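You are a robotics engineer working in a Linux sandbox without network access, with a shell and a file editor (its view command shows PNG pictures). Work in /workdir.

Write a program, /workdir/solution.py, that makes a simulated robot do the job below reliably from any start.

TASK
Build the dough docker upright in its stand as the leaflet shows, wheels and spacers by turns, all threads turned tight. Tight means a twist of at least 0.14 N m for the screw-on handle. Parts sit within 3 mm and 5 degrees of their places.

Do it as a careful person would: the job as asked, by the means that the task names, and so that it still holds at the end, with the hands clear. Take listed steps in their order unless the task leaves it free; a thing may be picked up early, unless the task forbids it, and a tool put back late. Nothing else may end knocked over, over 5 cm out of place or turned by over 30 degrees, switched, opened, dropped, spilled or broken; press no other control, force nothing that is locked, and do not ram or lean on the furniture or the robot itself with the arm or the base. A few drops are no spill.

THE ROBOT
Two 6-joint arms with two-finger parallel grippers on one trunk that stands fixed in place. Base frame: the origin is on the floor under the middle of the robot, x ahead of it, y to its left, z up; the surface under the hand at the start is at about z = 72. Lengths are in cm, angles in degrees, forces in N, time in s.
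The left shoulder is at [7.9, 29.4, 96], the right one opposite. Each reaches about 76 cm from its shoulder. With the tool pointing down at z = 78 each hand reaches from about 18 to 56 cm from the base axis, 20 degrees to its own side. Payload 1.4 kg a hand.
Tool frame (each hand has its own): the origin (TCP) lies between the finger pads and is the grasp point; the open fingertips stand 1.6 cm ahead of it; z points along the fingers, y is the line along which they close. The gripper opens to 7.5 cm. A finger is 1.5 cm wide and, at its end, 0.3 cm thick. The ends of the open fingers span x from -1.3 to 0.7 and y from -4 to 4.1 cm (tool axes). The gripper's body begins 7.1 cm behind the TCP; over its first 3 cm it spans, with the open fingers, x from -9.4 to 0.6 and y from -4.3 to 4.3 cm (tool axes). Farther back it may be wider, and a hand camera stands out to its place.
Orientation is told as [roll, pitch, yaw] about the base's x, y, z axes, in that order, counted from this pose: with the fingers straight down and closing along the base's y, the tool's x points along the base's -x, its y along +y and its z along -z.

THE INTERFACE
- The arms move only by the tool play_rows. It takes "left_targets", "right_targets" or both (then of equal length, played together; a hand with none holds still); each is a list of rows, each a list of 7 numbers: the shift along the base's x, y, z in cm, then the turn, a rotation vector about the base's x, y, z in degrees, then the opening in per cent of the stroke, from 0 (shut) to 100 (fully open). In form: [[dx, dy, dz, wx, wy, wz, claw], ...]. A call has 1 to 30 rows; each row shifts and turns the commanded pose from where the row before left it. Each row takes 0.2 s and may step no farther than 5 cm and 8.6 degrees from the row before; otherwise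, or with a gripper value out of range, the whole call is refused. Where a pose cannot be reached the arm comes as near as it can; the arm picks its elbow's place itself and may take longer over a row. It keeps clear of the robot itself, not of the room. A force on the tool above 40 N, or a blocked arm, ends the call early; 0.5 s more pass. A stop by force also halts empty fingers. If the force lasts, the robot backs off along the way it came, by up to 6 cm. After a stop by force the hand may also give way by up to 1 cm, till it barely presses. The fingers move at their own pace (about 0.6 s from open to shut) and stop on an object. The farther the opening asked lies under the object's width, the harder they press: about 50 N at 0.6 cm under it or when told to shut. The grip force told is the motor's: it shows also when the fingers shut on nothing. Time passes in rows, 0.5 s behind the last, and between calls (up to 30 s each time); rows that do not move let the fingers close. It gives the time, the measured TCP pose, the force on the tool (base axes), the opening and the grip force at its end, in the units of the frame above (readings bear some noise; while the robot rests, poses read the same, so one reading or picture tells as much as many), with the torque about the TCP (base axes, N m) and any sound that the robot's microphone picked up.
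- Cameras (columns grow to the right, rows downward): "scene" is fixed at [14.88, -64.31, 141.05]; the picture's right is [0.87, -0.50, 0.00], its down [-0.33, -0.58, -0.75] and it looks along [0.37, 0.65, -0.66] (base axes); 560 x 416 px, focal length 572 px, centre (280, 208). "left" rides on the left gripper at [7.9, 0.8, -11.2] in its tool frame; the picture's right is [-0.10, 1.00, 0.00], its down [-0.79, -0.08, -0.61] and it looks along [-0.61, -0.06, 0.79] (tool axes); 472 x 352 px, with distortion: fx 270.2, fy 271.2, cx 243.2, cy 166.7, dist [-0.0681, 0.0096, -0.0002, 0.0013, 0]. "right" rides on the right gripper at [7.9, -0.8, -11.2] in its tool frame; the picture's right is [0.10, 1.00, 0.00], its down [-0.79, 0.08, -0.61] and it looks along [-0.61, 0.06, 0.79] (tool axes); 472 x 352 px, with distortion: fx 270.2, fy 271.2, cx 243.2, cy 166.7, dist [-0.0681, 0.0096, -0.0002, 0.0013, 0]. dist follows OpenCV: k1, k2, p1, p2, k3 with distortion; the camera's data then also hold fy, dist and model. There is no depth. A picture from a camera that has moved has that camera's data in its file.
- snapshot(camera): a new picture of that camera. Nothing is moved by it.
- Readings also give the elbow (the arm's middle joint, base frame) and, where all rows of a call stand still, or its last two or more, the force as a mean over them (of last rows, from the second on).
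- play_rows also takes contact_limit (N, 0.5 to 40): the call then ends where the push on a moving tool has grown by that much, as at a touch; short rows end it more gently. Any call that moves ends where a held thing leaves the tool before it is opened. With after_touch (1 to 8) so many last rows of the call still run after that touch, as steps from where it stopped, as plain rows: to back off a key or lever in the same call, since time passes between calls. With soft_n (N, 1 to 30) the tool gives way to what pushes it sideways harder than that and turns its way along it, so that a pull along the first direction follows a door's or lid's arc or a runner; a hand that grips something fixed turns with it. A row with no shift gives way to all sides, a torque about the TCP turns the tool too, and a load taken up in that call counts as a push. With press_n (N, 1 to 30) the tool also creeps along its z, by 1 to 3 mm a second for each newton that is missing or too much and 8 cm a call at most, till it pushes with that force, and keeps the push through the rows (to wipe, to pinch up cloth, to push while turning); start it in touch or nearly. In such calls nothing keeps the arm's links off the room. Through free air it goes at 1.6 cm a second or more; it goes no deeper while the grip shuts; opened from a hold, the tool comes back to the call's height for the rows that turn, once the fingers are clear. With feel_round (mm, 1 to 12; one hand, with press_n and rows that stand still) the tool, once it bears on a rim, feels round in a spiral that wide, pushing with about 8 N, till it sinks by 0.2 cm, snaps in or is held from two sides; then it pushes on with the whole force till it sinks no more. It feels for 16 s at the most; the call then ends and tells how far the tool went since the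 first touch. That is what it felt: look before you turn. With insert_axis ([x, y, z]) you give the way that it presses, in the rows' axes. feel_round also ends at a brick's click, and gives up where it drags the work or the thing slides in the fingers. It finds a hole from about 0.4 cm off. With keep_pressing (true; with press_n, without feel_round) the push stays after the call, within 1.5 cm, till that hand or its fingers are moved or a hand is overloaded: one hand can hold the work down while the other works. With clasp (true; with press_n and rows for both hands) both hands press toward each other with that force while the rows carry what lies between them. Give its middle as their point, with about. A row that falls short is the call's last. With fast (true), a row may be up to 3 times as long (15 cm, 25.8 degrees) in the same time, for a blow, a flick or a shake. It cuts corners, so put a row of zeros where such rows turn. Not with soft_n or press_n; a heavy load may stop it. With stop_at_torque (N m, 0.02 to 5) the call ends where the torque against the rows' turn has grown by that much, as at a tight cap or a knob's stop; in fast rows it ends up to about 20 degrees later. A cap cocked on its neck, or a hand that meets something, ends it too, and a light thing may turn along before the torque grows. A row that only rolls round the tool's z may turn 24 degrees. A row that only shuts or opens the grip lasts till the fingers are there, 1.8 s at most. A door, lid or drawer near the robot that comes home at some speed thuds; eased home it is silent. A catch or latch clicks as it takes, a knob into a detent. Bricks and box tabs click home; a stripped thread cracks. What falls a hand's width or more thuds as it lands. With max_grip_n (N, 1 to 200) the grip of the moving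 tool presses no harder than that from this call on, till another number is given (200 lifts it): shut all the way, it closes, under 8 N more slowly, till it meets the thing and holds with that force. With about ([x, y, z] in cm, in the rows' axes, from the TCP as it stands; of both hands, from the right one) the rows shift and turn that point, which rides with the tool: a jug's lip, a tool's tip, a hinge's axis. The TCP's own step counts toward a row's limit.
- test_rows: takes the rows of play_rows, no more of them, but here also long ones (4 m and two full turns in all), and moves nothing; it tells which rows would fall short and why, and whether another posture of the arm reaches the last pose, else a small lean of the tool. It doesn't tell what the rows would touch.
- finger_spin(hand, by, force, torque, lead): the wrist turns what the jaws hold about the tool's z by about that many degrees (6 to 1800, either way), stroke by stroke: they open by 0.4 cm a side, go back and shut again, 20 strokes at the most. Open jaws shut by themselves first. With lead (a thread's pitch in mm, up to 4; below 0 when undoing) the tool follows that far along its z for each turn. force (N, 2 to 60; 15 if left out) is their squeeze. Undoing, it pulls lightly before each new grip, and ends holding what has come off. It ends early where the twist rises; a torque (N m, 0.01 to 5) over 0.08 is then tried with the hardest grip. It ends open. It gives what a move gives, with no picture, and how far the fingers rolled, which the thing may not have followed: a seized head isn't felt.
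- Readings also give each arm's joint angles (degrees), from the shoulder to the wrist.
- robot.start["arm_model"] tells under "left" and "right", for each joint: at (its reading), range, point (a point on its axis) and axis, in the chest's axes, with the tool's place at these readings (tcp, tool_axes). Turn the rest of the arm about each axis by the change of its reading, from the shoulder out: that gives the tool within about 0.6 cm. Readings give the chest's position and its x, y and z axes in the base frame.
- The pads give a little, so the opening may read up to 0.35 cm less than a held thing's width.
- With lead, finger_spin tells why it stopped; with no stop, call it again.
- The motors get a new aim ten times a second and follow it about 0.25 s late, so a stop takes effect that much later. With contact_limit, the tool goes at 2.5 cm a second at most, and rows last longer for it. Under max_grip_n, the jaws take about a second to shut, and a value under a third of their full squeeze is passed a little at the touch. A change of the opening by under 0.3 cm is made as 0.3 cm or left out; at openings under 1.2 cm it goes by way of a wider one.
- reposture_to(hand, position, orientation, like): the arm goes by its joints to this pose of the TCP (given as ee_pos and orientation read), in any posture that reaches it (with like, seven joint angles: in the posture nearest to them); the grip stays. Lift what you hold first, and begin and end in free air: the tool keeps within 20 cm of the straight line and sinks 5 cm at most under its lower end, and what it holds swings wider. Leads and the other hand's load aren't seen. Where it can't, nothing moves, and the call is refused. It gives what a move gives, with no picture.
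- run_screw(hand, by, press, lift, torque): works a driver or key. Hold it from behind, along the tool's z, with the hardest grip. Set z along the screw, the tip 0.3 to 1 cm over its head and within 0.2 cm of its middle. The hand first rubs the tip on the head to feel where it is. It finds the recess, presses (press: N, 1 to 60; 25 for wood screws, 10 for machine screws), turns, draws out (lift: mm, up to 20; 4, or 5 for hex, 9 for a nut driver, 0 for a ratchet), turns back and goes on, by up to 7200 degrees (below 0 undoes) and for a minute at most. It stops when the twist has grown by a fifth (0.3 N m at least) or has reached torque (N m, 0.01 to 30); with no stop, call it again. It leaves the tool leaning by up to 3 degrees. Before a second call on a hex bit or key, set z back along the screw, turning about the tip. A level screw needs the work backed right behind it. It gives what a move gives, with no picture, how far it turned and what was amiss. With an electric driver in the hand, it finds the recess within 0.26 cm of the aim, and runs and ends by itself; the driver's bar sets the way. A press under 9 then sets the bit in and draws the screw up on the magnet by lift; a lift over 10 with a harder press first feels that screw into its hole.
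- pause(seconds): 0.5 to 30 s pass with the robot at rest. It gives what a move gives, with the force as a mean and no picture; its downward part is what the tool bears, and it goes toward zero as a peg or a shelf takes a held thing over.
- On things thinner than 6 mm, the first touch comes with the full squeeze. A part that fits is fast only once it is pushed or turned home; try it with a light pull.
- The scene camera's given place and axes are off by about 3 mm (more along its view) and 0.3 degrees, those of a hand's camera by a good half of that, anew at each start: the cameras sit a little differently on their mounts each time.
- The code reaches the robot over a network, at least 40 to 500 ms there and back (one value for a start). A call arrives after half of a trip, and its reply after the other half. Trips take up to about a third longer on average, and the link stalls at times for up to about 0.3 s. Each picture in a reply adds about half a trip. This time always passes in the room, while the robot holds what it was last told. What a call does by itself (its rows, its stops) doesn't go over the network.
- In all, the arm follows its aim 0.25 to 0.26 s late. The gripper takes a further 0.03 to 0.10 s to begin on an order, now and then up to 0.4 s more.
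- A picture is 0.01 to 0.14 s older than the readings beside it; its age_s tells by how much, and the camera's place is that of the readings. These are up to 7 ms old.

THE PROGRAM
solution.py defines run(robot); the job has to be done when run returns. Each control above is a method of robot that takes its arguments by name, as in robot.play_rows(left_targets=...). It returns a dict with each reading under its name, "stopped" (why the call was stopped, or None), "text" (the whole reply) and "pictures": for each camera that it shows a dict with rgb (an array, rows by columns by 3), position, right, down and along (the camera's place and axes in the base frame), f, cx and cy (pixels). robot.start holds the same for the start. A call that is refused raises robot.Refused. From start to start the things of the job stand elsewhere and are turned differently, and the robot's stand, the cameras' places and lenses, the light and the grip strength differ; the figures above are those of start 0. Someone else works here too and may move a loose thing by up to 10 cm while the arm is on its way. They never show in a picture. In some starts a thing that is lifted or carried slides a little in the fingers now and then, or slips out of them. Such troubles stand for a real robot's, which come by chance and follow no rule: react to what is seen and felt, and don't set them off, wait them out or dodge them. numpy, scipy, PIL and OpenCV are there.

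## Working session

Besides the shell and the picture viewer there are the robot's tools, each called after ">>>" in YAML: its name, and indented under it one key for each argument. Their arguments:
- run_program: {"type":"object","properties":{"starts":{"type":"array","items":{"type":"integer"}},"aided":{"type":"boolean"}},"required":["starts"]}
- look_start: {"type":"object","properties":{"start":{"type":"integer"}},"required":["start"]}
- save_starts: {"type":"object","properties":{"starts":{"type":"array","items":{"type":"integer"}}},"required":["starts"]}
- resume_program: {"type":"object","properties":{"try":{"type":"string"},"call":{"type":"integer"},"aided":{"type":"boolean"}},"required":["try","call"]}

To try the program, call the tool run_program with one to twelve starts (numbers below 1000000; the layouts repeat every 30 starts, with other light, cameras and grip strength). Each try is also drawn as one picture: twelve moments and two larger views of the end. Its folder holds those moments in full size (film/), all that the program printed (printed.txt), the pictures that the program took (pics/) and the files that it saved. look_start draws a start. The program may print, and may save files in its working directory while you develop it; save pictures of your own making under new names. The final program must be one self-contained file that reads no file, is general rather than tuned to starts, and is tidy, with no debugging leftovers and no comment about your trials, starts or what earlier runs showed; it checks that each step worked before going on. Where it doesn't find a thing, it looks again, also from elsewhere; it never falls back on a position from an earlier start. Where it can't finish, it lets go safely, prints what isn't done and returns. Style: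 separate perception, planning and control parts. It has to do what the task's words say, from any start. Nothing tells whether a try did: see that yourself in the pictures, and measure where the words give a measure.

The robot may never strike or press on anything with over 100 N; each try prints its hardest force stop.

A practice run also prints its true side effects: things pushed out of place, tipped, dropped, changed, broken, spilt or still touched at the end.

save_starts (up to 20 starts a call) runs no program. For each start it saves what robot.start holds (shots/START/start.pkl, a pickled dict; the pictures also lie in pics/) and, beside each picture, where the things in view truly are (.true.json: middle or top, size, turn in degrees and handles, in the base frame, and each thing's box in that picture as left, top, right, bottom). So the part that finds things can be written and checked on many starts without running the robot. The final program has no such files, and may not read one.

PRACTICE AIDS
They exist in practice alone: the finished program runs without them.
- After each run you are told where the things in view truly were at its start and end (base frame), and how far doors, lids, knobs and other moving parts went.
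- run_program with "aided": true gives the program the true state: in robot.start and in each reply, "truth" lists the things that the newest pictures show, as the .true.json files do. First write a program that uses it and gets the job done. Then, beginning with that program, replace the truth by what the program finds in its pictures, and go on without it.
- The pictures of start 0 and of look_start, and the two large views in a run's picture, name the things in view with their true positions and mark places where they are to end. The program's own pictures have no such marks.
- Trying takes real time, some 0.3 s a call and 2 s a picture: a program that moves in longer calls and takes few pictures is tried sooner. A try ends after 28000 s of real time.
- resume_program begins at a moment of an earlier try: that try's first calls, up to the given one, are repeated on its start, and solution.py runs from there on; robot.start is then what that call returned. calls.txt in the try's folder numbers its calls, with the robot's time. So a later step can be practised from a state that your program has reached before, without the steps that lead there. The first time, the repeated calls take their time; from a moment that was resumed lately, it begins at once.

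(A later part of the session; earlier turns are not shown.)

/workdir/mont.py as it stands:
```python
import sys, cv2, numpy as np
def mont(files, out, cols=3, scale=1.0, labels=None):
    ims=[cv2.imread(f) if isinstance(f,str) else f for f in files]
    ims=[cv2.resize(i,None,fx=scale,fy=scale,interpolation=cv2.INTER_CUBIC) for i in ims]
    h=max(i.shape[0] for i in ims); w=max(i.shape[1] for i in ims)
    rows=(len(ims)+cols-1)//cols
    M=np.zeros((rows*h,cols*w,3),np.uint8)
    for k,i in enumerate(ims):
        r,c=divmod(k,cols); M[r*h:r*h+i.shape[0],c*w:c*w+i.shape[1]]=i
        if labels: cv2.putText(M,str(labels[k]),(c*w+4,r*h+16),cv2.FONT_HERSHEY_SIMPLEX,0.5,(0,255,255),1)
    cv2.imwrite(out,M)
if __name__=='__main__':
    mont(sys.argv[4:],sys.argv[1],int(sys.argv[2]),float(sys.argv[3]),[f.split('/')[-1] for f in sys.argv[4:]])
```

View /workdir/v/a.png

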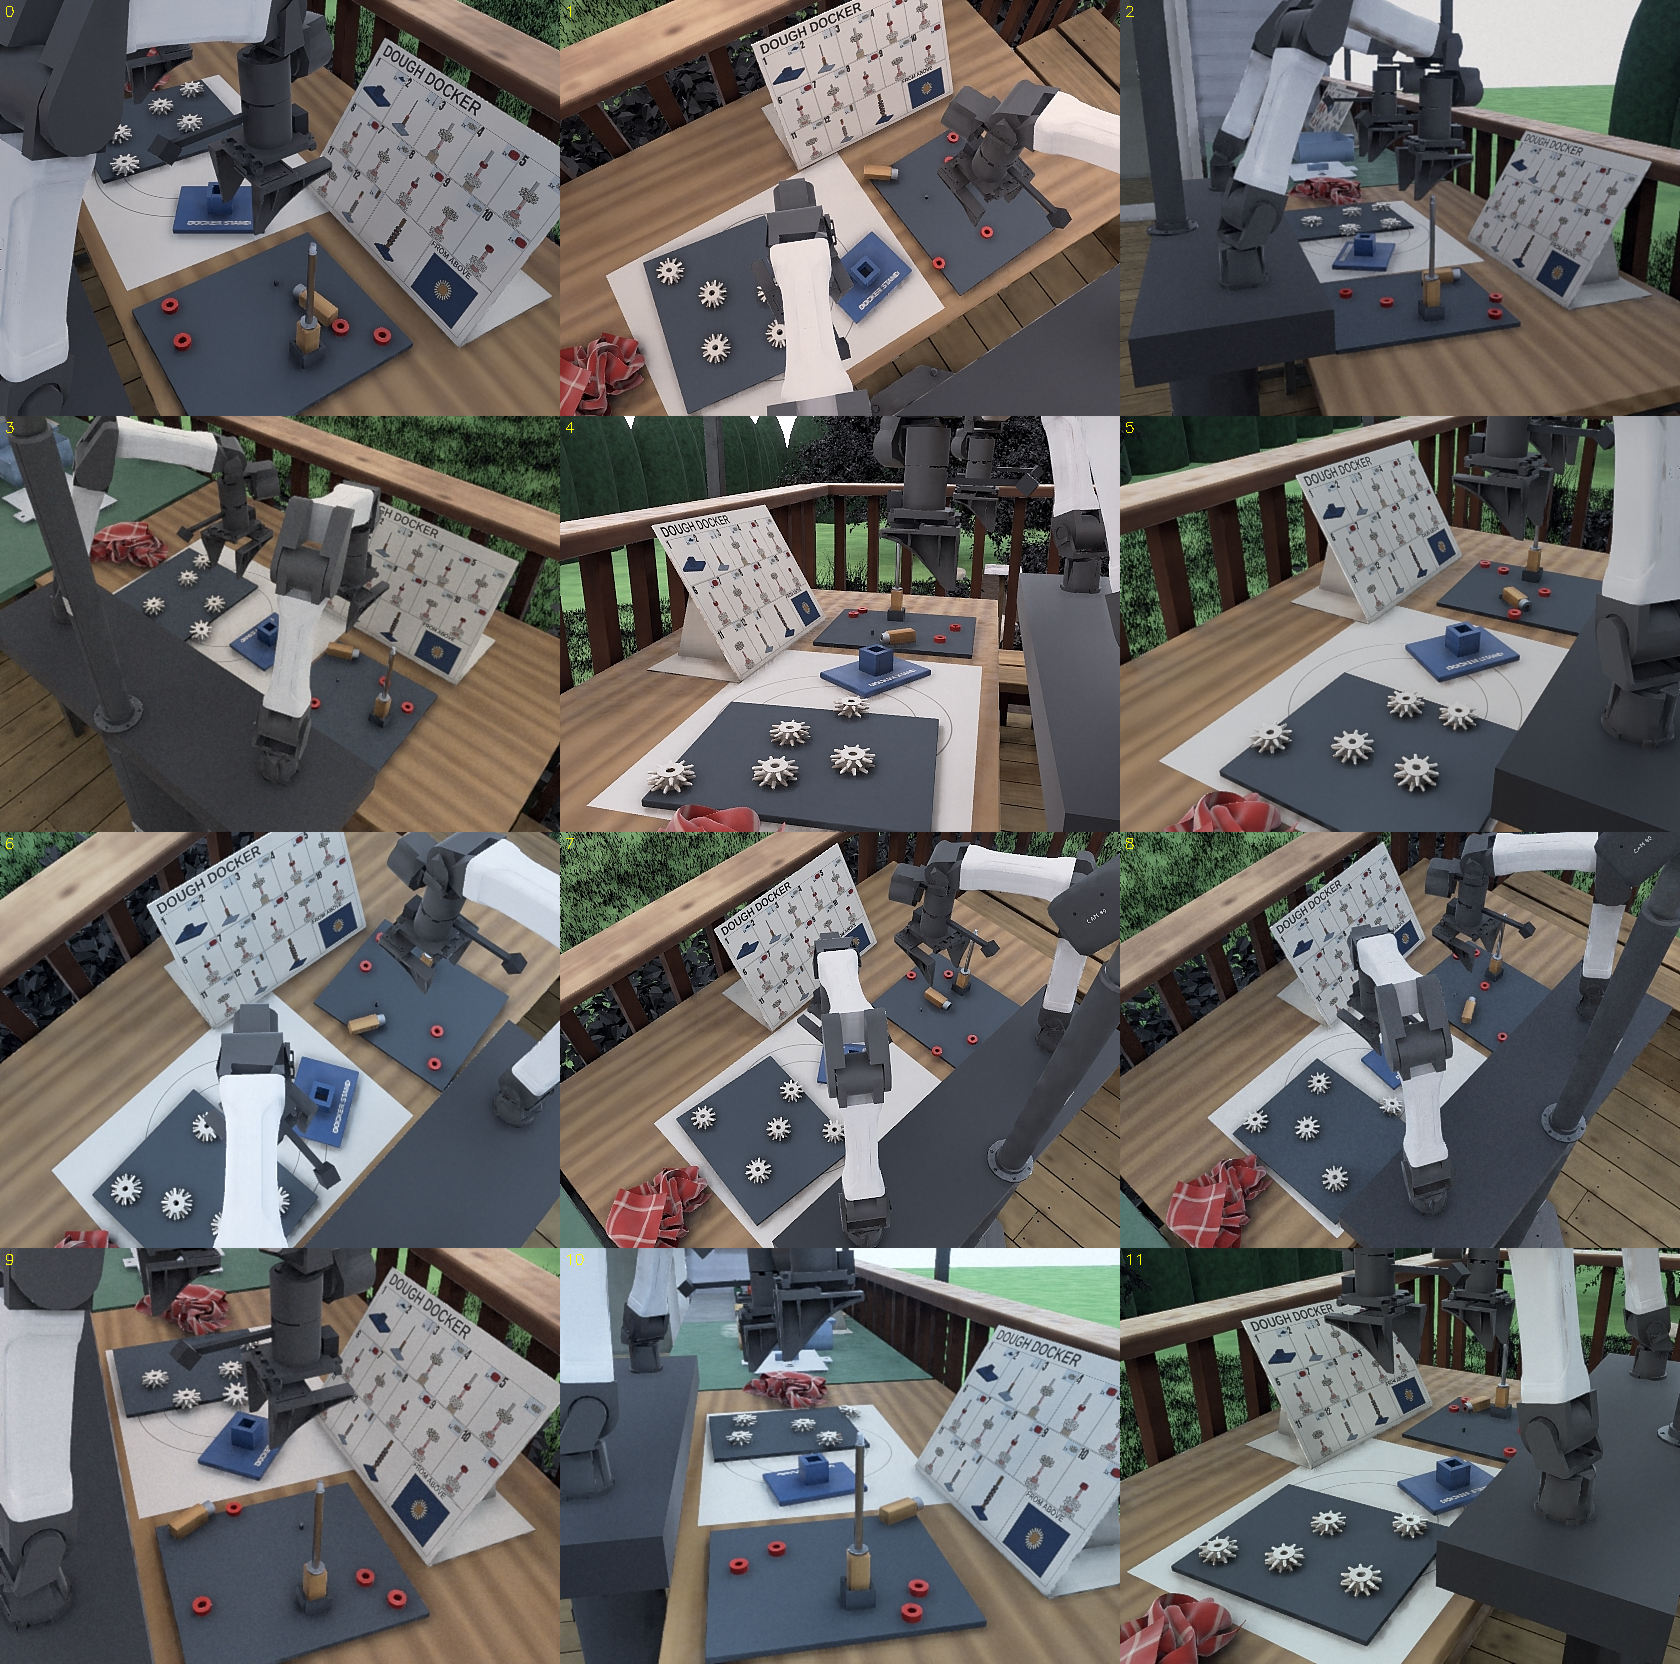

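View /workdir/v/b.png

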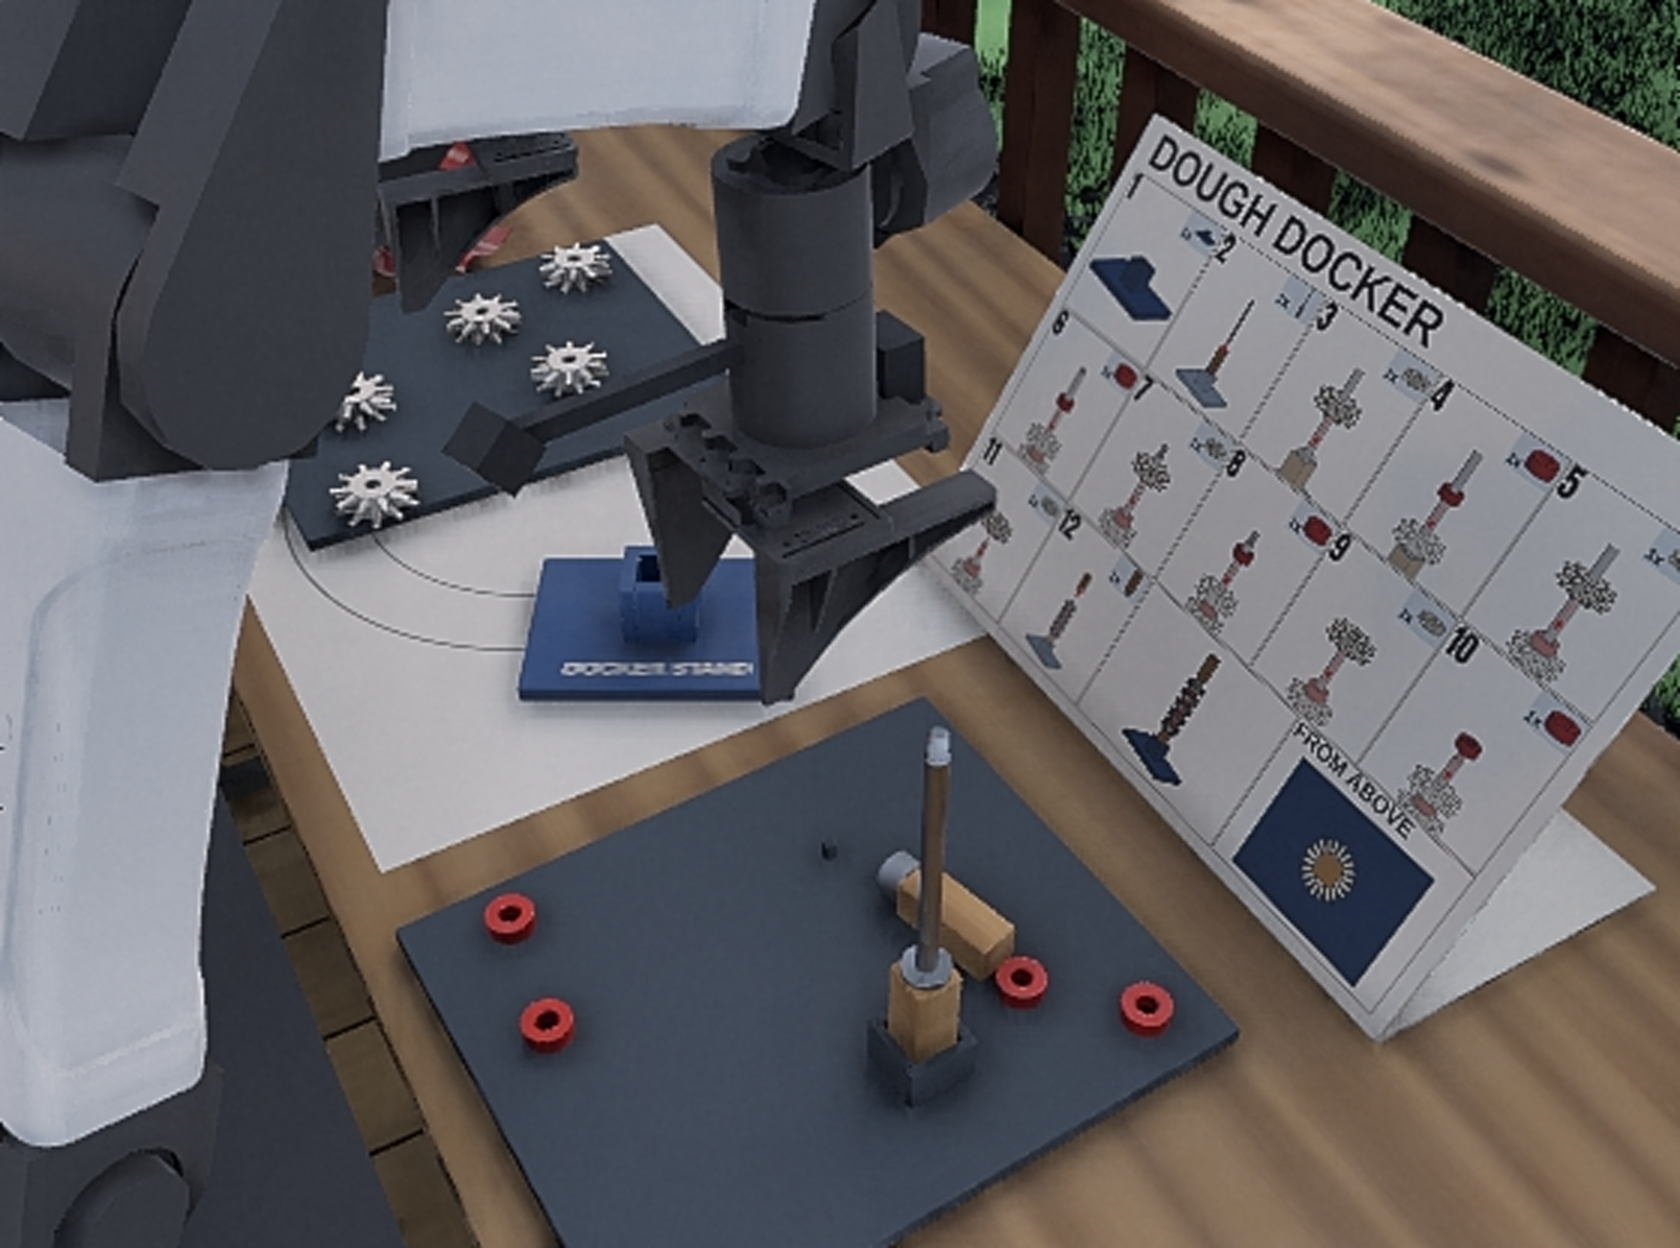

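```bash
cd /workdir; python3 -c "
import json,pickle,numpy as np
for s in range(30):
    T={}
    for c in ['scene','left','right']:
        for t in json.load(open(f'shots/{s}/pics/000_{c}.true.json'))['things']:
            T[(t['name'],tuple(t['centre']))]=t
    d=pickle.load(open(f'shots/{s}/start.pkl','rb'))
    print('---',s,'L',d['left_ee_pos'],'R',d['right_ee_pos'],'cam',d['pictures']['scene']['position'],round(d['pictures']['scene']['f']),d['pictures']['scene']['rgb'].shape,d['pictures']['left']['rgb'].shape,d['pictures']['left']['f'], d['chest position'])
    o={}
    for (n,c),t in T.items(): o.setdefault(n,[]).append(t)
    print('  ',' | '.join(f\"{n.split()[-1] if 'board' not in n else n[0]+'b'} {t['centre']} y{t['yaw']:.0f}\" for n in ['docker stand','docker spindle','screw-on handle','docker parts board','spiked wheel board','docker leaflet'] for t in o.get(n,[])))
    print('   W',[t['centre'][:2] for t in o['spiked wheel']],'S',[t['centre'][:2] for t in o.get('red spacer',[])], set(o)-{'docker stand','docker spindle','screw-on handle','docker parts board','spiked wheel board','docker leaflet','spiked wheel','red spacer'})
" | cut -c1-260
```

```text
--- 0 L [34.55, 19.8, 94.32] R [36.28, -15.74, 94.37] cam [ 14.88 -64.31 141.05] 572 (416, 560, 3) (352, 472, 3) 270.2 [-0.0, -0.01, 96.01]
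   stand [43.4, 7.6, 74.6] y-30 | spindle [40.6, -26.4, 83.9] y-88 | handle [45.7, -20.2, 74.2] y102 | db [38.3, -19.5, 73.7] y-88 | sb [43.2, 39.1, 72.5] y-91 | leaflet [69.8, -14.8, 85.3] y-90
   W [[32.1, 27.2], [34.3, 38.2], [54.8, 47.5], [45.8, 43.8], [48.8, 34.5]] S [[51.2, -29.5], [27.0, -9.5], [26.1, -16.3], [46.9, -25.3]] set()
--- 1 L [35.99, 17.04, 94.38] R [35.3, -17.65, 94.33] cam [ 18.81  23.13 177.66] 523 (416, 560, 3) (352, 472, 3) 270.2 [-0.02, 0.01, 95.99]
   stand [41.4, 3.4, 74.6] y-78 | spindle [46.7, -30.6, 83.9] y-87 | handle [59.0, -12.0, 74.2] y-21 | db [44.4, -23.7, 73.7] y-87 | sb [50.1, 30.1, 72.5] y-98 | leaflet [78.8, -18.5, 85.3] y-92
   W [[40.0, 23.8], [43.9, 35.7], [62.6, 36.9], [53.8, 31.6], [48.4, 21.3]] S [[58.2, -31.2], [35.5, -10.9], [35.8, -23.5], [53.5, -26.8]] set()
--- 2 L [38.16, 18.5, 94.34] R [36.12, -16.15, 94.29] cam [   2.4  -109.4   118.37] 572 (416, 560, 3) (352, 472, 3) 270.2 [-0.01, 0.0, 96.01]
   stand [34.7, 8.7, 74.6] y-116 | spindle [37.1, -25.3, 83.9] y-92 | handle [44.8, -11.5, 74.2] y-14 | db [35.3, -18.3, 73.7] y-92 | sb [36.4, 38.4, 72.5] y-88 | leaflet [71.6, -8.5, 85.3] y-90
   W [[35.2, 25.0], [27.5, 35.3], [49.2, 42.9], [39.8, 40.5], [46.6, 26.4]] S [[47.5, -29.2], [25.0, -12.3], [31.1, -18.6], [50.8, -23.3]] set()
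--- 3 L [32.76, 7.54, 94.37] R [34.55, -19.28, 94.35] cam [-35.38 -65.26 171.3 ] 572 (416, 560, 3) (352, 472, 3) 270.2 [0.01, 0.0, 96.01]
   stand [37.9, -0.2, 74.6] y177 | spindle [34.7, -33.6, 83.9] y-89 | handle [45.0, -16.7, 74.2] y-65 | db [32.6, -26.7, 73.7] y-89 | sb [35.5, 29.0, 72.5] y-90 | leaflet [64.6, -20.7, 85.3] y-92
   W [[28.9, 14.2], [27.3, 29.8], [48.4, 33.4], [40.5, 31.3], [37.7, 18.4]] S [[40.7, -36.7], [28.7, -20.8], [43.7, -29.1]] set()
--- 4 L [27.41, 1.75, 94.41] R [23.13, -60.56, 94.3] cam [ 22.78  80.64 110.06] 572 (416, 560, 3) (352, 472, 3) 270.2 [-0.02, -0.0, 96.01]
   stand [40.6, -12.1, 74.6] y-125 | spindle [42.5, -46.0, 83.9] y-90 | handle [39.5, -29.3, 74.2] y35 | db [40.5, -39.0, 73.7] y-90 | sb [43.2, 18.2, 72.5] y-87
   W [[40.9, 4.9], [37.1, 19.9], [56.7, 28.9], [45.3, 24.9], [46.9, 15.2]] S [[51.4, -49.9], [31.2, -31.8], [28.7, -40.7], [52.6, -45.5]] set()
--- 5 L [25.95, 7.99, 98.7] R [28.57, -17.23, 102.02] cam [  3.67  83.25 122.46] 572 (416, 560, 3) (352, 472, 3) 270.2 [0.02, -0.01, 96.01]
   stand [36.7, 4.4, 74.6] y-124 | spindle [36.3, -32.0, 83.9] y-87 | handle [34.8, -17.8, 74.2] y143 | db [34.0, -25.1, 73.7] y-87 | sb [34.4, 33.8, 72.5] y-91 | leaflet [66.0, -18.1, 85.3] y-90
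   W [[28.9, 22.7], [28.5, 35.9], [48.4, 39.6], [38.0, 35.8], [36.7, 23.9]] S [[48.1, -33.8], [33.3, -12.5], [31.4, -25.1], [43.1, -32.2]] set()
--- 6 L [27.29, 2.26, 97.67] R [29.28, -34.57, 97.85] cam [ 16.17  16.52 176.69] 548 (416, 560, 3) (352, 472, 3) 270.2 [-0.0, 0.01, 96.0]
   stand [32.4, -11.3, 74.6] y-62 | spindle [36.4, -48.0, 83.9] y-84 | handle [36.5, -29.6, 74.2] y-90 | db [33.7, -41.2, 73.7] y-84 | sb [35.2, 16.9, 72.5] y-86 | leaflet [65.2, -29.2, 85.3] y-98
   W [[25.4, 8.7], [28.5, 17.6], [46.2, 26.1], [37.6, 21.3], [44.1, 7.9]] S [[21.1, -32.6], [25.2, -38.6], [45.7, -40.0]] set()
--- 7 L [32.51, 7.04, 94.48] R [28.99, -16.61, 101.3] cam [-13.33  54.43 192.15] 572 (416, 560, 3) (352, 472, 3) 270.2 [-0.01, 0.01, 96.0]
   stand [38.3, 0.2, 74.6] y38 | spindle [34.8, -37.2, 83.9] y-88 | handle [36.2, -29.3, 74.2] y-172 | db [32.6, -30.2, 73.7] y-88 | sb [39.5, 27.5, 72.5] y-94 | leaflet [70.9, -12.6, 85.3] y-86
   W [[28.2, 16.2], [33.0, 34.4], [51.6, 35.2], [37.4, 24.7], [42.7, 16.1]] S [[40.1, -38.4], [26.1, -17.0], [22.2, -26.0], [46.9, -30.9]] set()
--- 8 L [31.3, 11.4, 94.28] R [29.35, -15.93, 98.54] cam [-16.34  63.41 188.71] 572 (416, 560, 3) (352, 472, 3) 270.2 [0.01, 0.01, 96.01]
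   stand [37.0, 1.9, 74.6] y-95 | spindle [35.3, -35.0, 83.9] y-92 | handle [32.5, -19.8, 74.2] y-66 | db [33.5, -27.9, 73.7] y-92 | sb [35.8, 29.2, 72.5] y-89 | leaflet [67.2, -13.0, 85.3] y-86
   W [[29.0, 14.5], [26.1, 35.7], [49.3, 37.7], [39.3, 31.2], [45.8, 21.2]] S [[44.0, -38.2], [21.1, -18.6], [34.6, -29.7], [47.2, -34.1]] set()
--- 9 L [26.03, 7.9, 101.5] R [35.21, -17.8, 94.32] cam [ 18.62 -73.6  136.71] 572 (416, 560, 3) (352, 472, 3) 270.2 [0.0, 0.0, 95.98]
   stand [38.7, 5.0, 74.6] y49 | spindle [37.5, -31.0, 83.9] y-90 | handle [25.2, -11.8, 74.2] y43 | db [35.5, -24.0, 73.7] y-90 | sb [35.0, 34.0, 72.5] y-90 | leaflet [63.9, -8.5, 85.3] y-87
   W [[30.9, 20.9], [26.1, 30.1], [48.5, 39.2], [42.0, 28.4], [40.5, 19.4]] S [[48.0, -34.5], [31.8, -11.2], [23.2, -27.3], [45.5, -29.9]] set()
--- 10 L [27.51, 0.84, 94.4] R [31.28, -24.12, 101.23] cam [ 24.83 -95.11 115.32] 557 (416, 560, 3) (352, 472, 3) 270.2 [0.0, -0.01, 96.02]
   stand [37.3, -6.0, 74.6] y-170 | spindle [37.5, -41.0, 83.9] y-90 | handle [48.9, -21.7, 74.2] y43 | db [35.5, -34.0, 73.7] y-90 | sb [34.8, 22.0, 72.5] y-86 | leaflet [68.8, -22.3, 85.3] y-85
   W [[24.9, 15.6], [26.4, 26.9], [51.7, 30.2], [39.1, 21.2], [43.4, 11.9]] S [[43.0, -45.2], [28.8, -28.4], [23.5, -31.7], [45.3, -40.8]] set()
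--- 11 L [34.1, 19.94, 98.33] R [31.41, -11.15, 94.35] cam [ -6.73  90.2  121.35] 566 (416, 560, 3) (352, 472, 3) 270.2 [-0.0, 0.01, 95.99]
   stand [30.1, 9.6, 74.6] y-119 | spindle [34.7, -25.5, 83.9] y-92 | handle [41.1, -26.0, 74.2] y62 | db [32.9, -18.4, 73.7] y-92 | sb [38.9, 36.4, 72.5] y-87 | leaflet [63.8, -5.6, 85.3] y-96
   W [[29.5, 25.9], [28.5, 40.9], [50.0, 45.5], [40.5, 42.2], [40.6, 31.9]] S [[45.1, -29.3], [25.6, -6.9], [26.8, -18.6], [45.3, -22.8]] set()
--- 12 L [38.35, 17.7, 94.42] R [28.87, -16.72, 101.01] cam [  3.75 -68.45 137.1 ] 552 (416, 560, 3) (352, 472, 3) 270.2 [0.01, 0.0, 96.0]
   stand [37.9, 7.2, 74.6] y176 | spindle [37.9, -34.5, 83.9] y-88 | handle [45.6, -13.3, 74.2] y92 | db [35.6, -27.5, 73.7] y-88 | sb [36.4, 31.0, 72.5] y-85 | leaflet [66.0, -13.5, 85.3] y-86
   W [[25.8, 23.9], [30.3, 32.5], [48.5, 36.3], [39.7, 33.4], [45.0, 19.4]] S [[49.6, -34.5], [27.4, -22.3], [29.6, -26.3], [46.5, -28.6]] set()
--- 13 L [27.03, 3.66, 99.02] R [38.55, -21.97, 94.27] cam [ 14.57  20.3  178.13] 478 (416, 560, 3) (352, 472, 3) 270.2 [-0.01, 0.0, 95.99]
   stand [34.8, -3.4, 74.6] y-5 | spindle [36.5, -38.6, 83.9] y-88 | handle [28.8, -38.3, 74.2] y-180 | db [34.3, -31.6, 73.7] y-88 | sb [36.9, 26.4, 72.5] y-84 | leaflet [67.5, -10.1, 85.3] y-92
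   W [[29.8, 20.2], [27.3, 30.5], [49.2, 37.0], [44.2, 28.0], [39.8, 14.4]] S [[41.0, -37.1], [24.1, -24.1], [27.9, -33.3], [46.9, -35.3]] set()
--- 14 L [32.38, 9.47, 94.34] R [34.23, -19.68, 94.28] cam [ 11.19 -76.51 138.01] 572 (416, 560, 3) (352, 472, 3) 270.2 [-0.01, 0.02, 96.0]
   stand [35.7, -5.8, 74.6] y-177 | spindle [36.9, -35.5, 83.9] y-90 | handle [30.9, -29.7, 74.2] y129 | db [34.9, -28.5, 73.7] y-90 | sb [35.5, 29.0, 72.5] y-90 | leaflet [67.0, -19.9, 85.3] y-96
   W [[26.9, 14.4], [25.5, 29.9], [52.5, 39.5], [35.6, 31.1], [45.0, 21.1]] S [[45.1, -39.0], [22.2, -16.6], [26.5, -28.5], [48.3, -31.0]] set()
--- 15 L [26.72, 6.5, 100.11] R [34.97, -25.54, 94.26] cam [ -5.17 -74.99 135.21] 530 (416, 560, 3) (352, 472, 3) 270.2 [0.0, 0.01, 96.0]
   stand [34.1, -5.2, 74.6] y-81 | spindle [35.6, -39.4, 83.9] y-87 | handle [44.7, -22.3, 74.2] y28 | db [33.2, -32.5, 73.7] y-87 | sb [34.6, 24.0, 72.5] y-88 | leaflet [70.2, -25.8, 85.3] y-84
   W [[30.0, 9.1], [25.6, 27.7], [45.8, 32.9], [38.0, 26.1], [44.2, 9.7]] S [[46.3, -42.2], [31.8, -20.3], [47.7, -35.9]] set()
--- 16 L [27.0, 5.23, 100.24] R [29.3, -26.4, 98.93] cam [  4.72 -89.83 109.77] 572 (416, 560, 3) (352, 472, 3) 270.2 [0.0, -0.01, 95.99]
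   stand [33.6, -5.3, 74.6] y-139 | spindle [36.7, -39.3, 83.9] y-84 | handle [41.9, -22.1, 74.2] y158 | db [34.0, -32.5, 73.7] y-84 | sb [33.8, 21.9, 72.5] y-83 | leaflet [68.6, -28.8, 85.3] y-94
   W [[24.7, 10.2], [27.3, 21.5], [50.2, 31.8], [36.5, 26.7], [36.5, 10.0]] S [[47.5, -41.7], [21.9, -25.3], [24.6, -31.3], [37.0, -31.8]] set()
--- 17 L [32.97, 6.67, 94.35] R [30.52, -13.63, 101.28] cam [  8.22 -74.2  137.38] 540 (416, 560, 3) (352, 472, 3) 270.2 [-0.01, 0.01, 96.0]
   stand [31.3, 0.4, 74.6] y96 | spindle [36.6, -30.9, 83.9] y-90 | handle [31.5, -30.9, 74.2] y-94 | db [34.5, -23.9, 73.7] y-90 | sb [37.8, 32.4, 72.5] y-82 | leaflet [65.0, -18.8, 85.3] y-83
   W [[33.8, 20.6], [27.2, 30.5], [49.3, 39.9], [42.0, 30.0], [44.3, 18.6]] S [[47.1, -34.3], [28.7, -13.8], [21.8, -22.9], [47.9, -29.1]] set()
--- 18 L [33.03, 6.48, 94.4] R [35.14, -25.39, 94.3] cam [-46.65 -73.98 217.74] 572 (416, 560, 3) (352, 472, 3) 270.2 [-0.0, 0.0, 95.98]
   stand [32.5, -6.2, 74.6] y101 | spindle [36.5, -38.8, 83.9] y-88 | handle [24.8, -40.6, 74.2] y-132 | db [34.3, -31.8, 73.7] y-88 | sb [35.5, 24.0, 72.5] y-90 | leaflet [71.0, -19.0, 85.3] y-92
   W [[24.1, 18.5], [27.6, 29.0], [47.0, 32.5], [39.0, 26.0], [39.9, 9.3]] S [[43.0, -41.7], [27.1, -28.8], [41.6, -30.7]] set()
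--- 19 L [26.1, 7.51, 99.46] R [29.24, -16.0, 98.47] cam [ -6.7   79.98 110.27] 572 (416, 560, 3) (352, 472, 3) 270.2 [-0.01, 0.01, 95.99]
   stand [42.9, 4.3, 74.6] y43 | spindle [40.8, -30.1, 83.9] y-87 | handle [50.9, -13.0, 74.2] y123 | db [38.5, -23.2, 73.7] y-87 | sb [39.4, 31.7, 72.5] y-90
   W [[30.7, 21.7], [31.3, 36.1], [51.5, 41.9], [43.2, 35.9], [42.9, 23.6]] S [[51.5, -33.0], [36.1, -10.0], [33.1, -26.1], [46.7, -30.2]] set()
--- 20 L [37.09, 45.9, 94.49] R [34.88, -23.55, 94.28] cam [ 15.26 -22.78 180.22] 456 (416, 560, 3) (352, 472, 3) 270.2 [0.0, 0.0, 96.01]
   stand [47.9, -5.4, 74.6] y105 | spindle [44.2, -39.6, 83.9] y-91 | handle [52.3, -33.0, 74.2] y59 | db [42.3, -32.6, 73.7] y-91 | sb [45.5, 24.0, 72.5] y-90 | leaflet [73.8, -33.1, 85.3] y-96
   W [[37.1, 9.1], [38.5, 28.2], [62.4, 29.9], [49.0, 21.1], [49.1, 10.0]] S [[50.0, -40.2], [37.2, -21.5], [32.0, -32.6], [58.0, -37.7]] {'red towel'}
--- 21 L [36.35, 23.09, 94.3] R [32.25, -9.12, 94.36] cam [  1.41   1.77 173.45] 538 (416, 560, 3) (352, 472, 3) 270.2 [0.01, -0.01, 96.0]
   stand [35.1, 12.2, 74.6] y173 | spindle [36.0, -25.7, 83.9] y-93 | handle [39.7, -6.9, 74.2] y11 | db [34.3, -18.6, 73.7] y-93 | sb [35.4, 35.7, 72.5] y-91 | leaflet [71.9, -1.6, 85.3] y-87
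   W [[32.6, 24.5], [29.4, 37.8], [52.8, 40.7], [38.9, 37.7], [42.4, 29.3]] S [[49.1, -28.0], [28.2, -6.1], [22.4, -14.5], [43.9, -23.4]] set()
--- 22 L [25.83, 8.88, 101.11] R [29.06, -16.48, 101.26] cam [ 22.89  73.92 143.12] 449 (416, 560, 3) (352, 472, 3) 270.2 [0.01, -0.02, 96.0]
   stand [37.0, 4.0, 74.6] y148 | spindle [36.9, -32.4, 83.9] y-93 | handle [38.3, -14.5, 74.2] y95 | db [35.3, -25.3, 73.7] y-93 | sb [35.5, 29.0, 72.5] y-90 | leaflet [67.4, -14.7, 85.3] y-97
   W [[29.0, 18.3], [28.0, 34.6], [47.0, 37.5], [39.0, 31.0], [39.0, 21.0]] S [[47.5, -31.4], [31.3, -19.5], [30.4, -25.5], [40.5, -28.5]] set()
--- 23 L [31.59, 10.46, 94.39] R [29.17, -16.22, 98.68] cam [ 14.19 -79.76 121.5 ] 572 (416, 560, 3) (352, 472, 3) 270.2 [-0.02, -0.03, 96.0]
   stand [37.2, 4.2, 74.6] y148 | spindle [35.6, -31.2, 83.9] y-95 | handle [23.4, -11.2, 74.2] y44 | db [34.3, -24.0, 73.7] y-95 | sb [37.0, 33.6, 72.5] y-93 | leaflet [69.8, -11.9, 85.3] y-94
   W [[26.9, 25.1], [28.9, 34.7], [51.3, 38.5], [48.3, 28.6], [37.6, 24.9]] S [[40.7, -34.5], [32.0, -15.3], [24.8, -23.3], [39.2, -26.6]] set()
--- 24 L [27.08, 4.65, 94.29] R [29.36, -26.06, 102.25] cam [ -1.23  54.43 191.55] 572 (416, 560, 3) (352, 472, 3) 270.2 [-0.0, -0.01, 95.99]
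   stand [37.9, -6.7, 74.6] y-70 | spindle [40.6, -41.9, 83.9] y-96 | handle [27.2, -34.9, 74.2] y-65 | db [39.3, -34.7, 73.7] y-96 | sb [40.5, 24.0, 72.5] y-90
   W [[35.5, 9.2], [35.9, 21.9], [53.0, 29.2], [43.3, 24.8], [45.3, 9.2]] S [[53.4, -42.8], [37.7, -22.4], [35.4, -31.3], [45.7, -37.0]] set()
--- 25 L [36.58, 16.0, 94.43] R [34.17, -19.93, 97.69] cam [ -0.94 -19.1  205.77] 572 (416, 560, 3) (352, 472, 3) 270.2 [0.0, -0.0, 95.99]
   stand [42.8, 6.0, 74.6] y5 | spindle [43.0, -33.0, 83.9] y-89 | handle [28.8, -15.3, 74.2] y158 | db [40.9, -26.0, 73.7] y-89 | sb [39.1, 34.2, 72.5] y-92
   W [[28.1, 19.7], [28.2, 35.5], [56.2, 37.8], [37.4, 33.4], [42.3, 21.1]] S [[51.8, -33.9], [35.8, -12.8], [28.3, -29.1], [47.3, -31.2]] set()
--- 26 L [32.64, 7.59, 94.4] R [28.74, -16.96, 98.65] cam [  3.33 -88.03 106.47] 572 (416, 560, 3) (352, 472, 3) 270.2 [-0.0, 0.01, 96.0]
   stand [39.6, -0.7, 74.6] y52 | spindle [41.1, -34.7, 83.9] y-91 | handle [34.8, -38.4, 74.2] y-116 | db [39.2, -27.7, 73.7] y-91 | sb [40.5, 29.0, 72.5] y-90 | leaflet [70.0, -13.6, 85.3] y-91
   W [[34.7, 15.6], [30.8, 31.0], [57.9, 33.8], [44.0, 31.0], [44.0, 21.0]] S [[49.0, -37.7], [31.8, -18.2], [31.4, -23.4], [46.9, -32.0]] set()
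--- 27 L [27.22, 4.35, 94.27] R [30.73, -24.94, 94.19] cam [  4.01  -8.04 212.54] 572 (416, 560, 3) (352, 472, 3) 270.2 [-0.01, 0.0, 95.99]
   stand [36.0, -7.6, 74.6] y-67 | spindle [37.4, -43.2, 83.9] y-87 | handle [35.2, -31.6, 74.2] y-42 | db [35.0, -36.3, 73.7] y-87 | sb [38.4, 21.5, 72.5] y-80 | leaflet [67.3, -30.1, 85.3] y-103
   W [[28.5, 14.6], [31.1, 23.6], [51.5, 30.9], [41.5, 24.1], [49.7, 11.0]] S [[43.0, -43.3], [28.9, -22.5], [35.5, -35.9], [48.7, -38.8]] set()
--- 28 L [31.52, 11.63, 98.31] R [34.05, -20.2, 94.25] cam [  -7.43 -103.58  151.  ] 572 (416, 560, 3) (352, 472, 3) 270.2 [0.0, -0.0, 96.0]
   stand [35.1, 2.3, 74.6] y-89 | spindle [36.7, -33.6, 83.9] y-87 | handle [37.1, -28.8, 74.2] y157 | db [34.3, -26.7, 73.7] y-87 | sb [39.2, 28.6, 72.5] y-88 | leaflet [67.6, -10.3, 85.3] y-84
   W [[30.2, 20.3], [28.6, 34.2], [50.4, 37.4], [42.6, 30.7], [40.9, 18.9]] S [[45.1, -37.0], [33.6, -16.5], [22.8, -26.4], [49.9, -29.7]] set()
--- 29 L [27.98, 43.43, 100.53] R [24.13, -48.86, 100.87] cam [ 12.69 -15.03 181.36] 443 (416, 560, 3) (352, 472, 3) 270.2 [-0.01, 0.01, 96.0]
   stand [48.1, 2.3, 74.6] y-130 | spindle [44.9, -37.7, 83.9] y-94 | handle [34.1, -35.2, 74.2] y-32 | db [43.4, -30.5, 73.7] y-94 | sb [45.5, 29.0, 72.5] y-90
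   W [[42.5, 17.5], [35.8, 30.4], [59.6, 35.5], [47.6, 27.6], [52.9, 17.9]] S [[48.9, -38.1], [42.7, -16.3], [32.0, -30.4], [55.6, -35.4]] {'red towel'}
```

>>> look_start:
  start: 4

```text
time_s: 0.0
left_ee_pos: [27.41, 1.75, 94.41]
left_orientation: [-0.2, -0.9, -0.4]
left_contact_force: [-0.1, 0.8, 0.8]
left_wrist_torque: [-0.03, -0.02, -0.01]
left_width: 7.5
left_grasp_force: 0.0
left_joint angles: [47.8, 24.1, 0.0, 83.3, 71.8, 90.5, 47.4]
left_elbow: [14.61, 20.49, 120.1]
right_ee_pos: [23.13, -60.56, 94.3]
right_orientation: [-1.1, 0.0, -0.4]
right_contact_force: [0.6, 0.7, -0.4]
right_wrist_torque: [0.02, 0.04, -0.03]
right_width: 7.5
right_grasp_force: 0.0
right_joint angles: [-54.5, 22.0, 0.0, 86.6, 70.5, 90.7, -54.2]
right_elbow: [12.91, -39.71, 120.53]
chest position: [-0.02, -0.0, 96.01]
chest axes: [[1.0, -0.0004, 0.0], [0.0004, 1.0, 0.0], [0.0, 0.0, 1.0]]
pictures: runs/003_start4/pics/000_scene.png, runs/003_start4/pics/000_right.png, runs/003_start4/pics/000_left.png
```

```bash
cd /workdir; python3 -c "
from mont import *
im=cv2.imread('shots/4/pics/000_scene.png')[170:416,60:460]; a=cv2.resize(im,None,fx=4,fy=4,interpolation=cv2.INTER_CUBIC)
cv2.imwrite('v/b.png',a)
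mont([f'shots/{i}/pics/000_{c}.png' for i in (1,2,3,5,9,13) for c in ('left','right')],'v/a.png',4,1.0)
"
```

```text
(no output)
```

View /workdir/v/b.png

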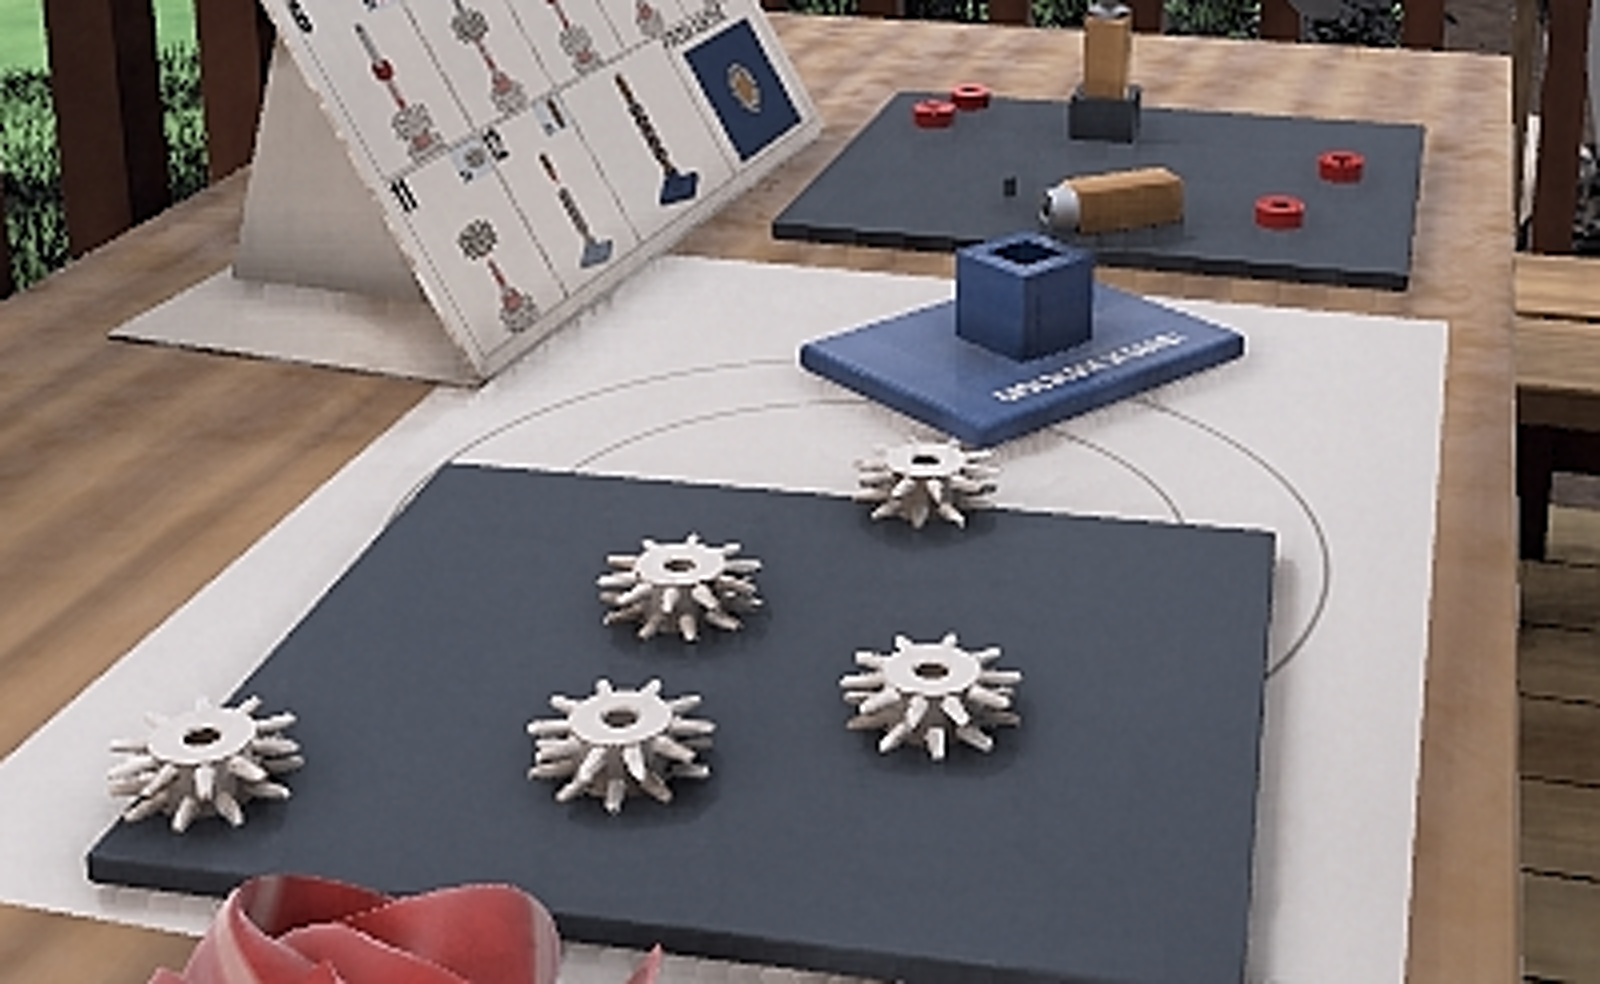

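View /workdir/v/a.png

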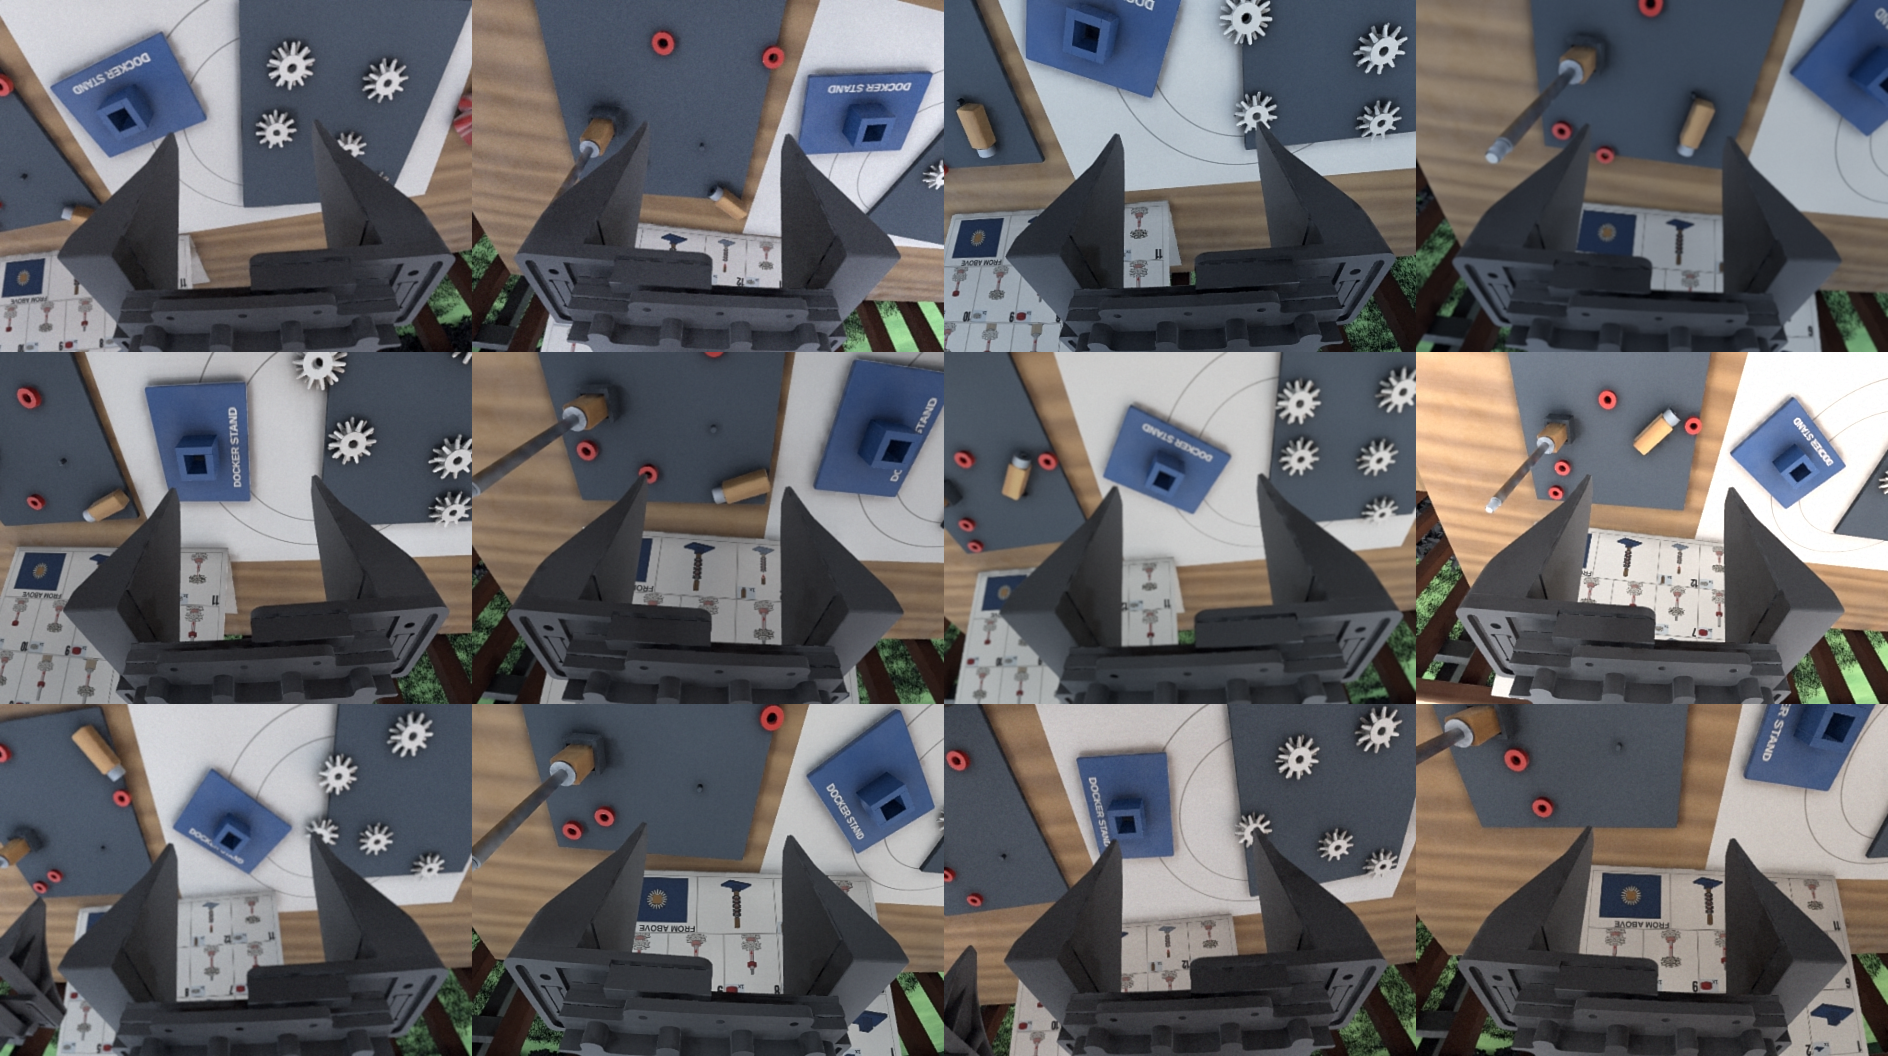

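```bash
cd /workdir; cat > tools.py <<'E'
import json, pickle, numpy as np, cv2
from scipy.spatial.transform import Rotation as Rot
from scipy.optimize import least_squares
def camR(p): 
    R=np.array([p['right'],p['down'],p['along']],float).T
    u,_,v=np.linalg.svd(R); return u@v
def proj(p,X,R=None,t=None):
    R=camR(p) if R is None else R; t=np.array(p['position']) if t is None else t
    c=(np.atleast_2d(X)-t)@R
    x,y=c[:,0]/c[:,2],c[:,1]/c[:,2]
    if 'dist' in p:
        k1,k2,p1,p2,k3=p['dist']; r2=x*x+y*y; g=1+k1*r2+k2*r2*r2+k3*r2**3
        x,y=x*g+2*p1*x*y+p2*(r2+2*x*x), y*g+p1*(r2+2*y*y)+2*p2*x*y
    return np.stack([p['f']*x+p['cx'],p.get('fy',p['f'])*y+p['cy']],1)
def corners(t):
    s=np.array(t['size'])/2
    C=np.array([[a,b,c] for a in(-1,1) for b in(-1,1) for c in(-1,1)])*s
    return C@Rot.from_euler('z',t['yaw'],degrees=True).as_matrix().T+t['centre']
E
python3 -c "
from tools import *
np.set_printoptions(precision=2,suppress=True)
d=pickle.load(open('shots/0/start.pkl','rb'))
for c in ['scene','left']:
  p=d['pictures'][c]
  for t in json.load(open(f'shots/0/pics/000_{c}.true.json'))['things']:
    u=proj(p,corners(t)); print(c,t['name'],t['box'],u.min(0),u.max(0))
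"

```

```text
scene docker stand [172, 182, 265, 234] [166.61 170.12] [264.98 236.94]
scene docker spindle [296, 242, 320, 355] [293.67 236.52] [326.1  367.74]
scene spiked wheel [110, 154, 139, 176] [106.67 152.98] [138.01 180.64]
scene red spacer [373, 328, 391, 346] [368.68 328.08] [393.58 351.8 ]
scene spiked wheel [111, 125, 132, 144] [ 99.41 123.99] [132.3  146.98]
scene red spacer [162, 298, 179, 315] [159.17 300.  ] [177.03 319.27]
scene spiked wheel [180, 81, 204, 98] [172.85  78.94] [207.43 102.61]
scene red spacer [174, 333, 191, 351] [170.69 335.36] [189.14 356.  ]
scene spiked wheel [148, 98, 174, 116] [140.63  95.65] [177.38 121.28]
scene red spacer [332, 319, 349, 337] [329.25 320.67] [348.89 341.47]
scene spiked wheel [177, 114, 203, 133] [174.1  113.46] [201.63 136.31]
scene screw-on handle [292, 284, 338, 327] [301.16 281.38] [326.11 331.35]
scene docker parts board [132, 232, 413, 416] [125.74 222.82] [416.33 469.73]
scene spiked wheel board [94, 80, 243, 184] [66.09 80.19] [250.94 186.3 ]
scene docker leaflet [307, 38, 560, 348] [303.11  33.49] [619.31 352.01]
left docker stand [123, 57, 227, 180] [95.39 46.37] [221.32 195.6 ]Traceback (most recent call last):
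  File "<string>", line 8, in <module>
    u=proj(p,corners(t)); print(c,t['name'],t['box'],u.min(0),u.max(0))
                                            ~^^^^^^^
KeyError: 'box'
```

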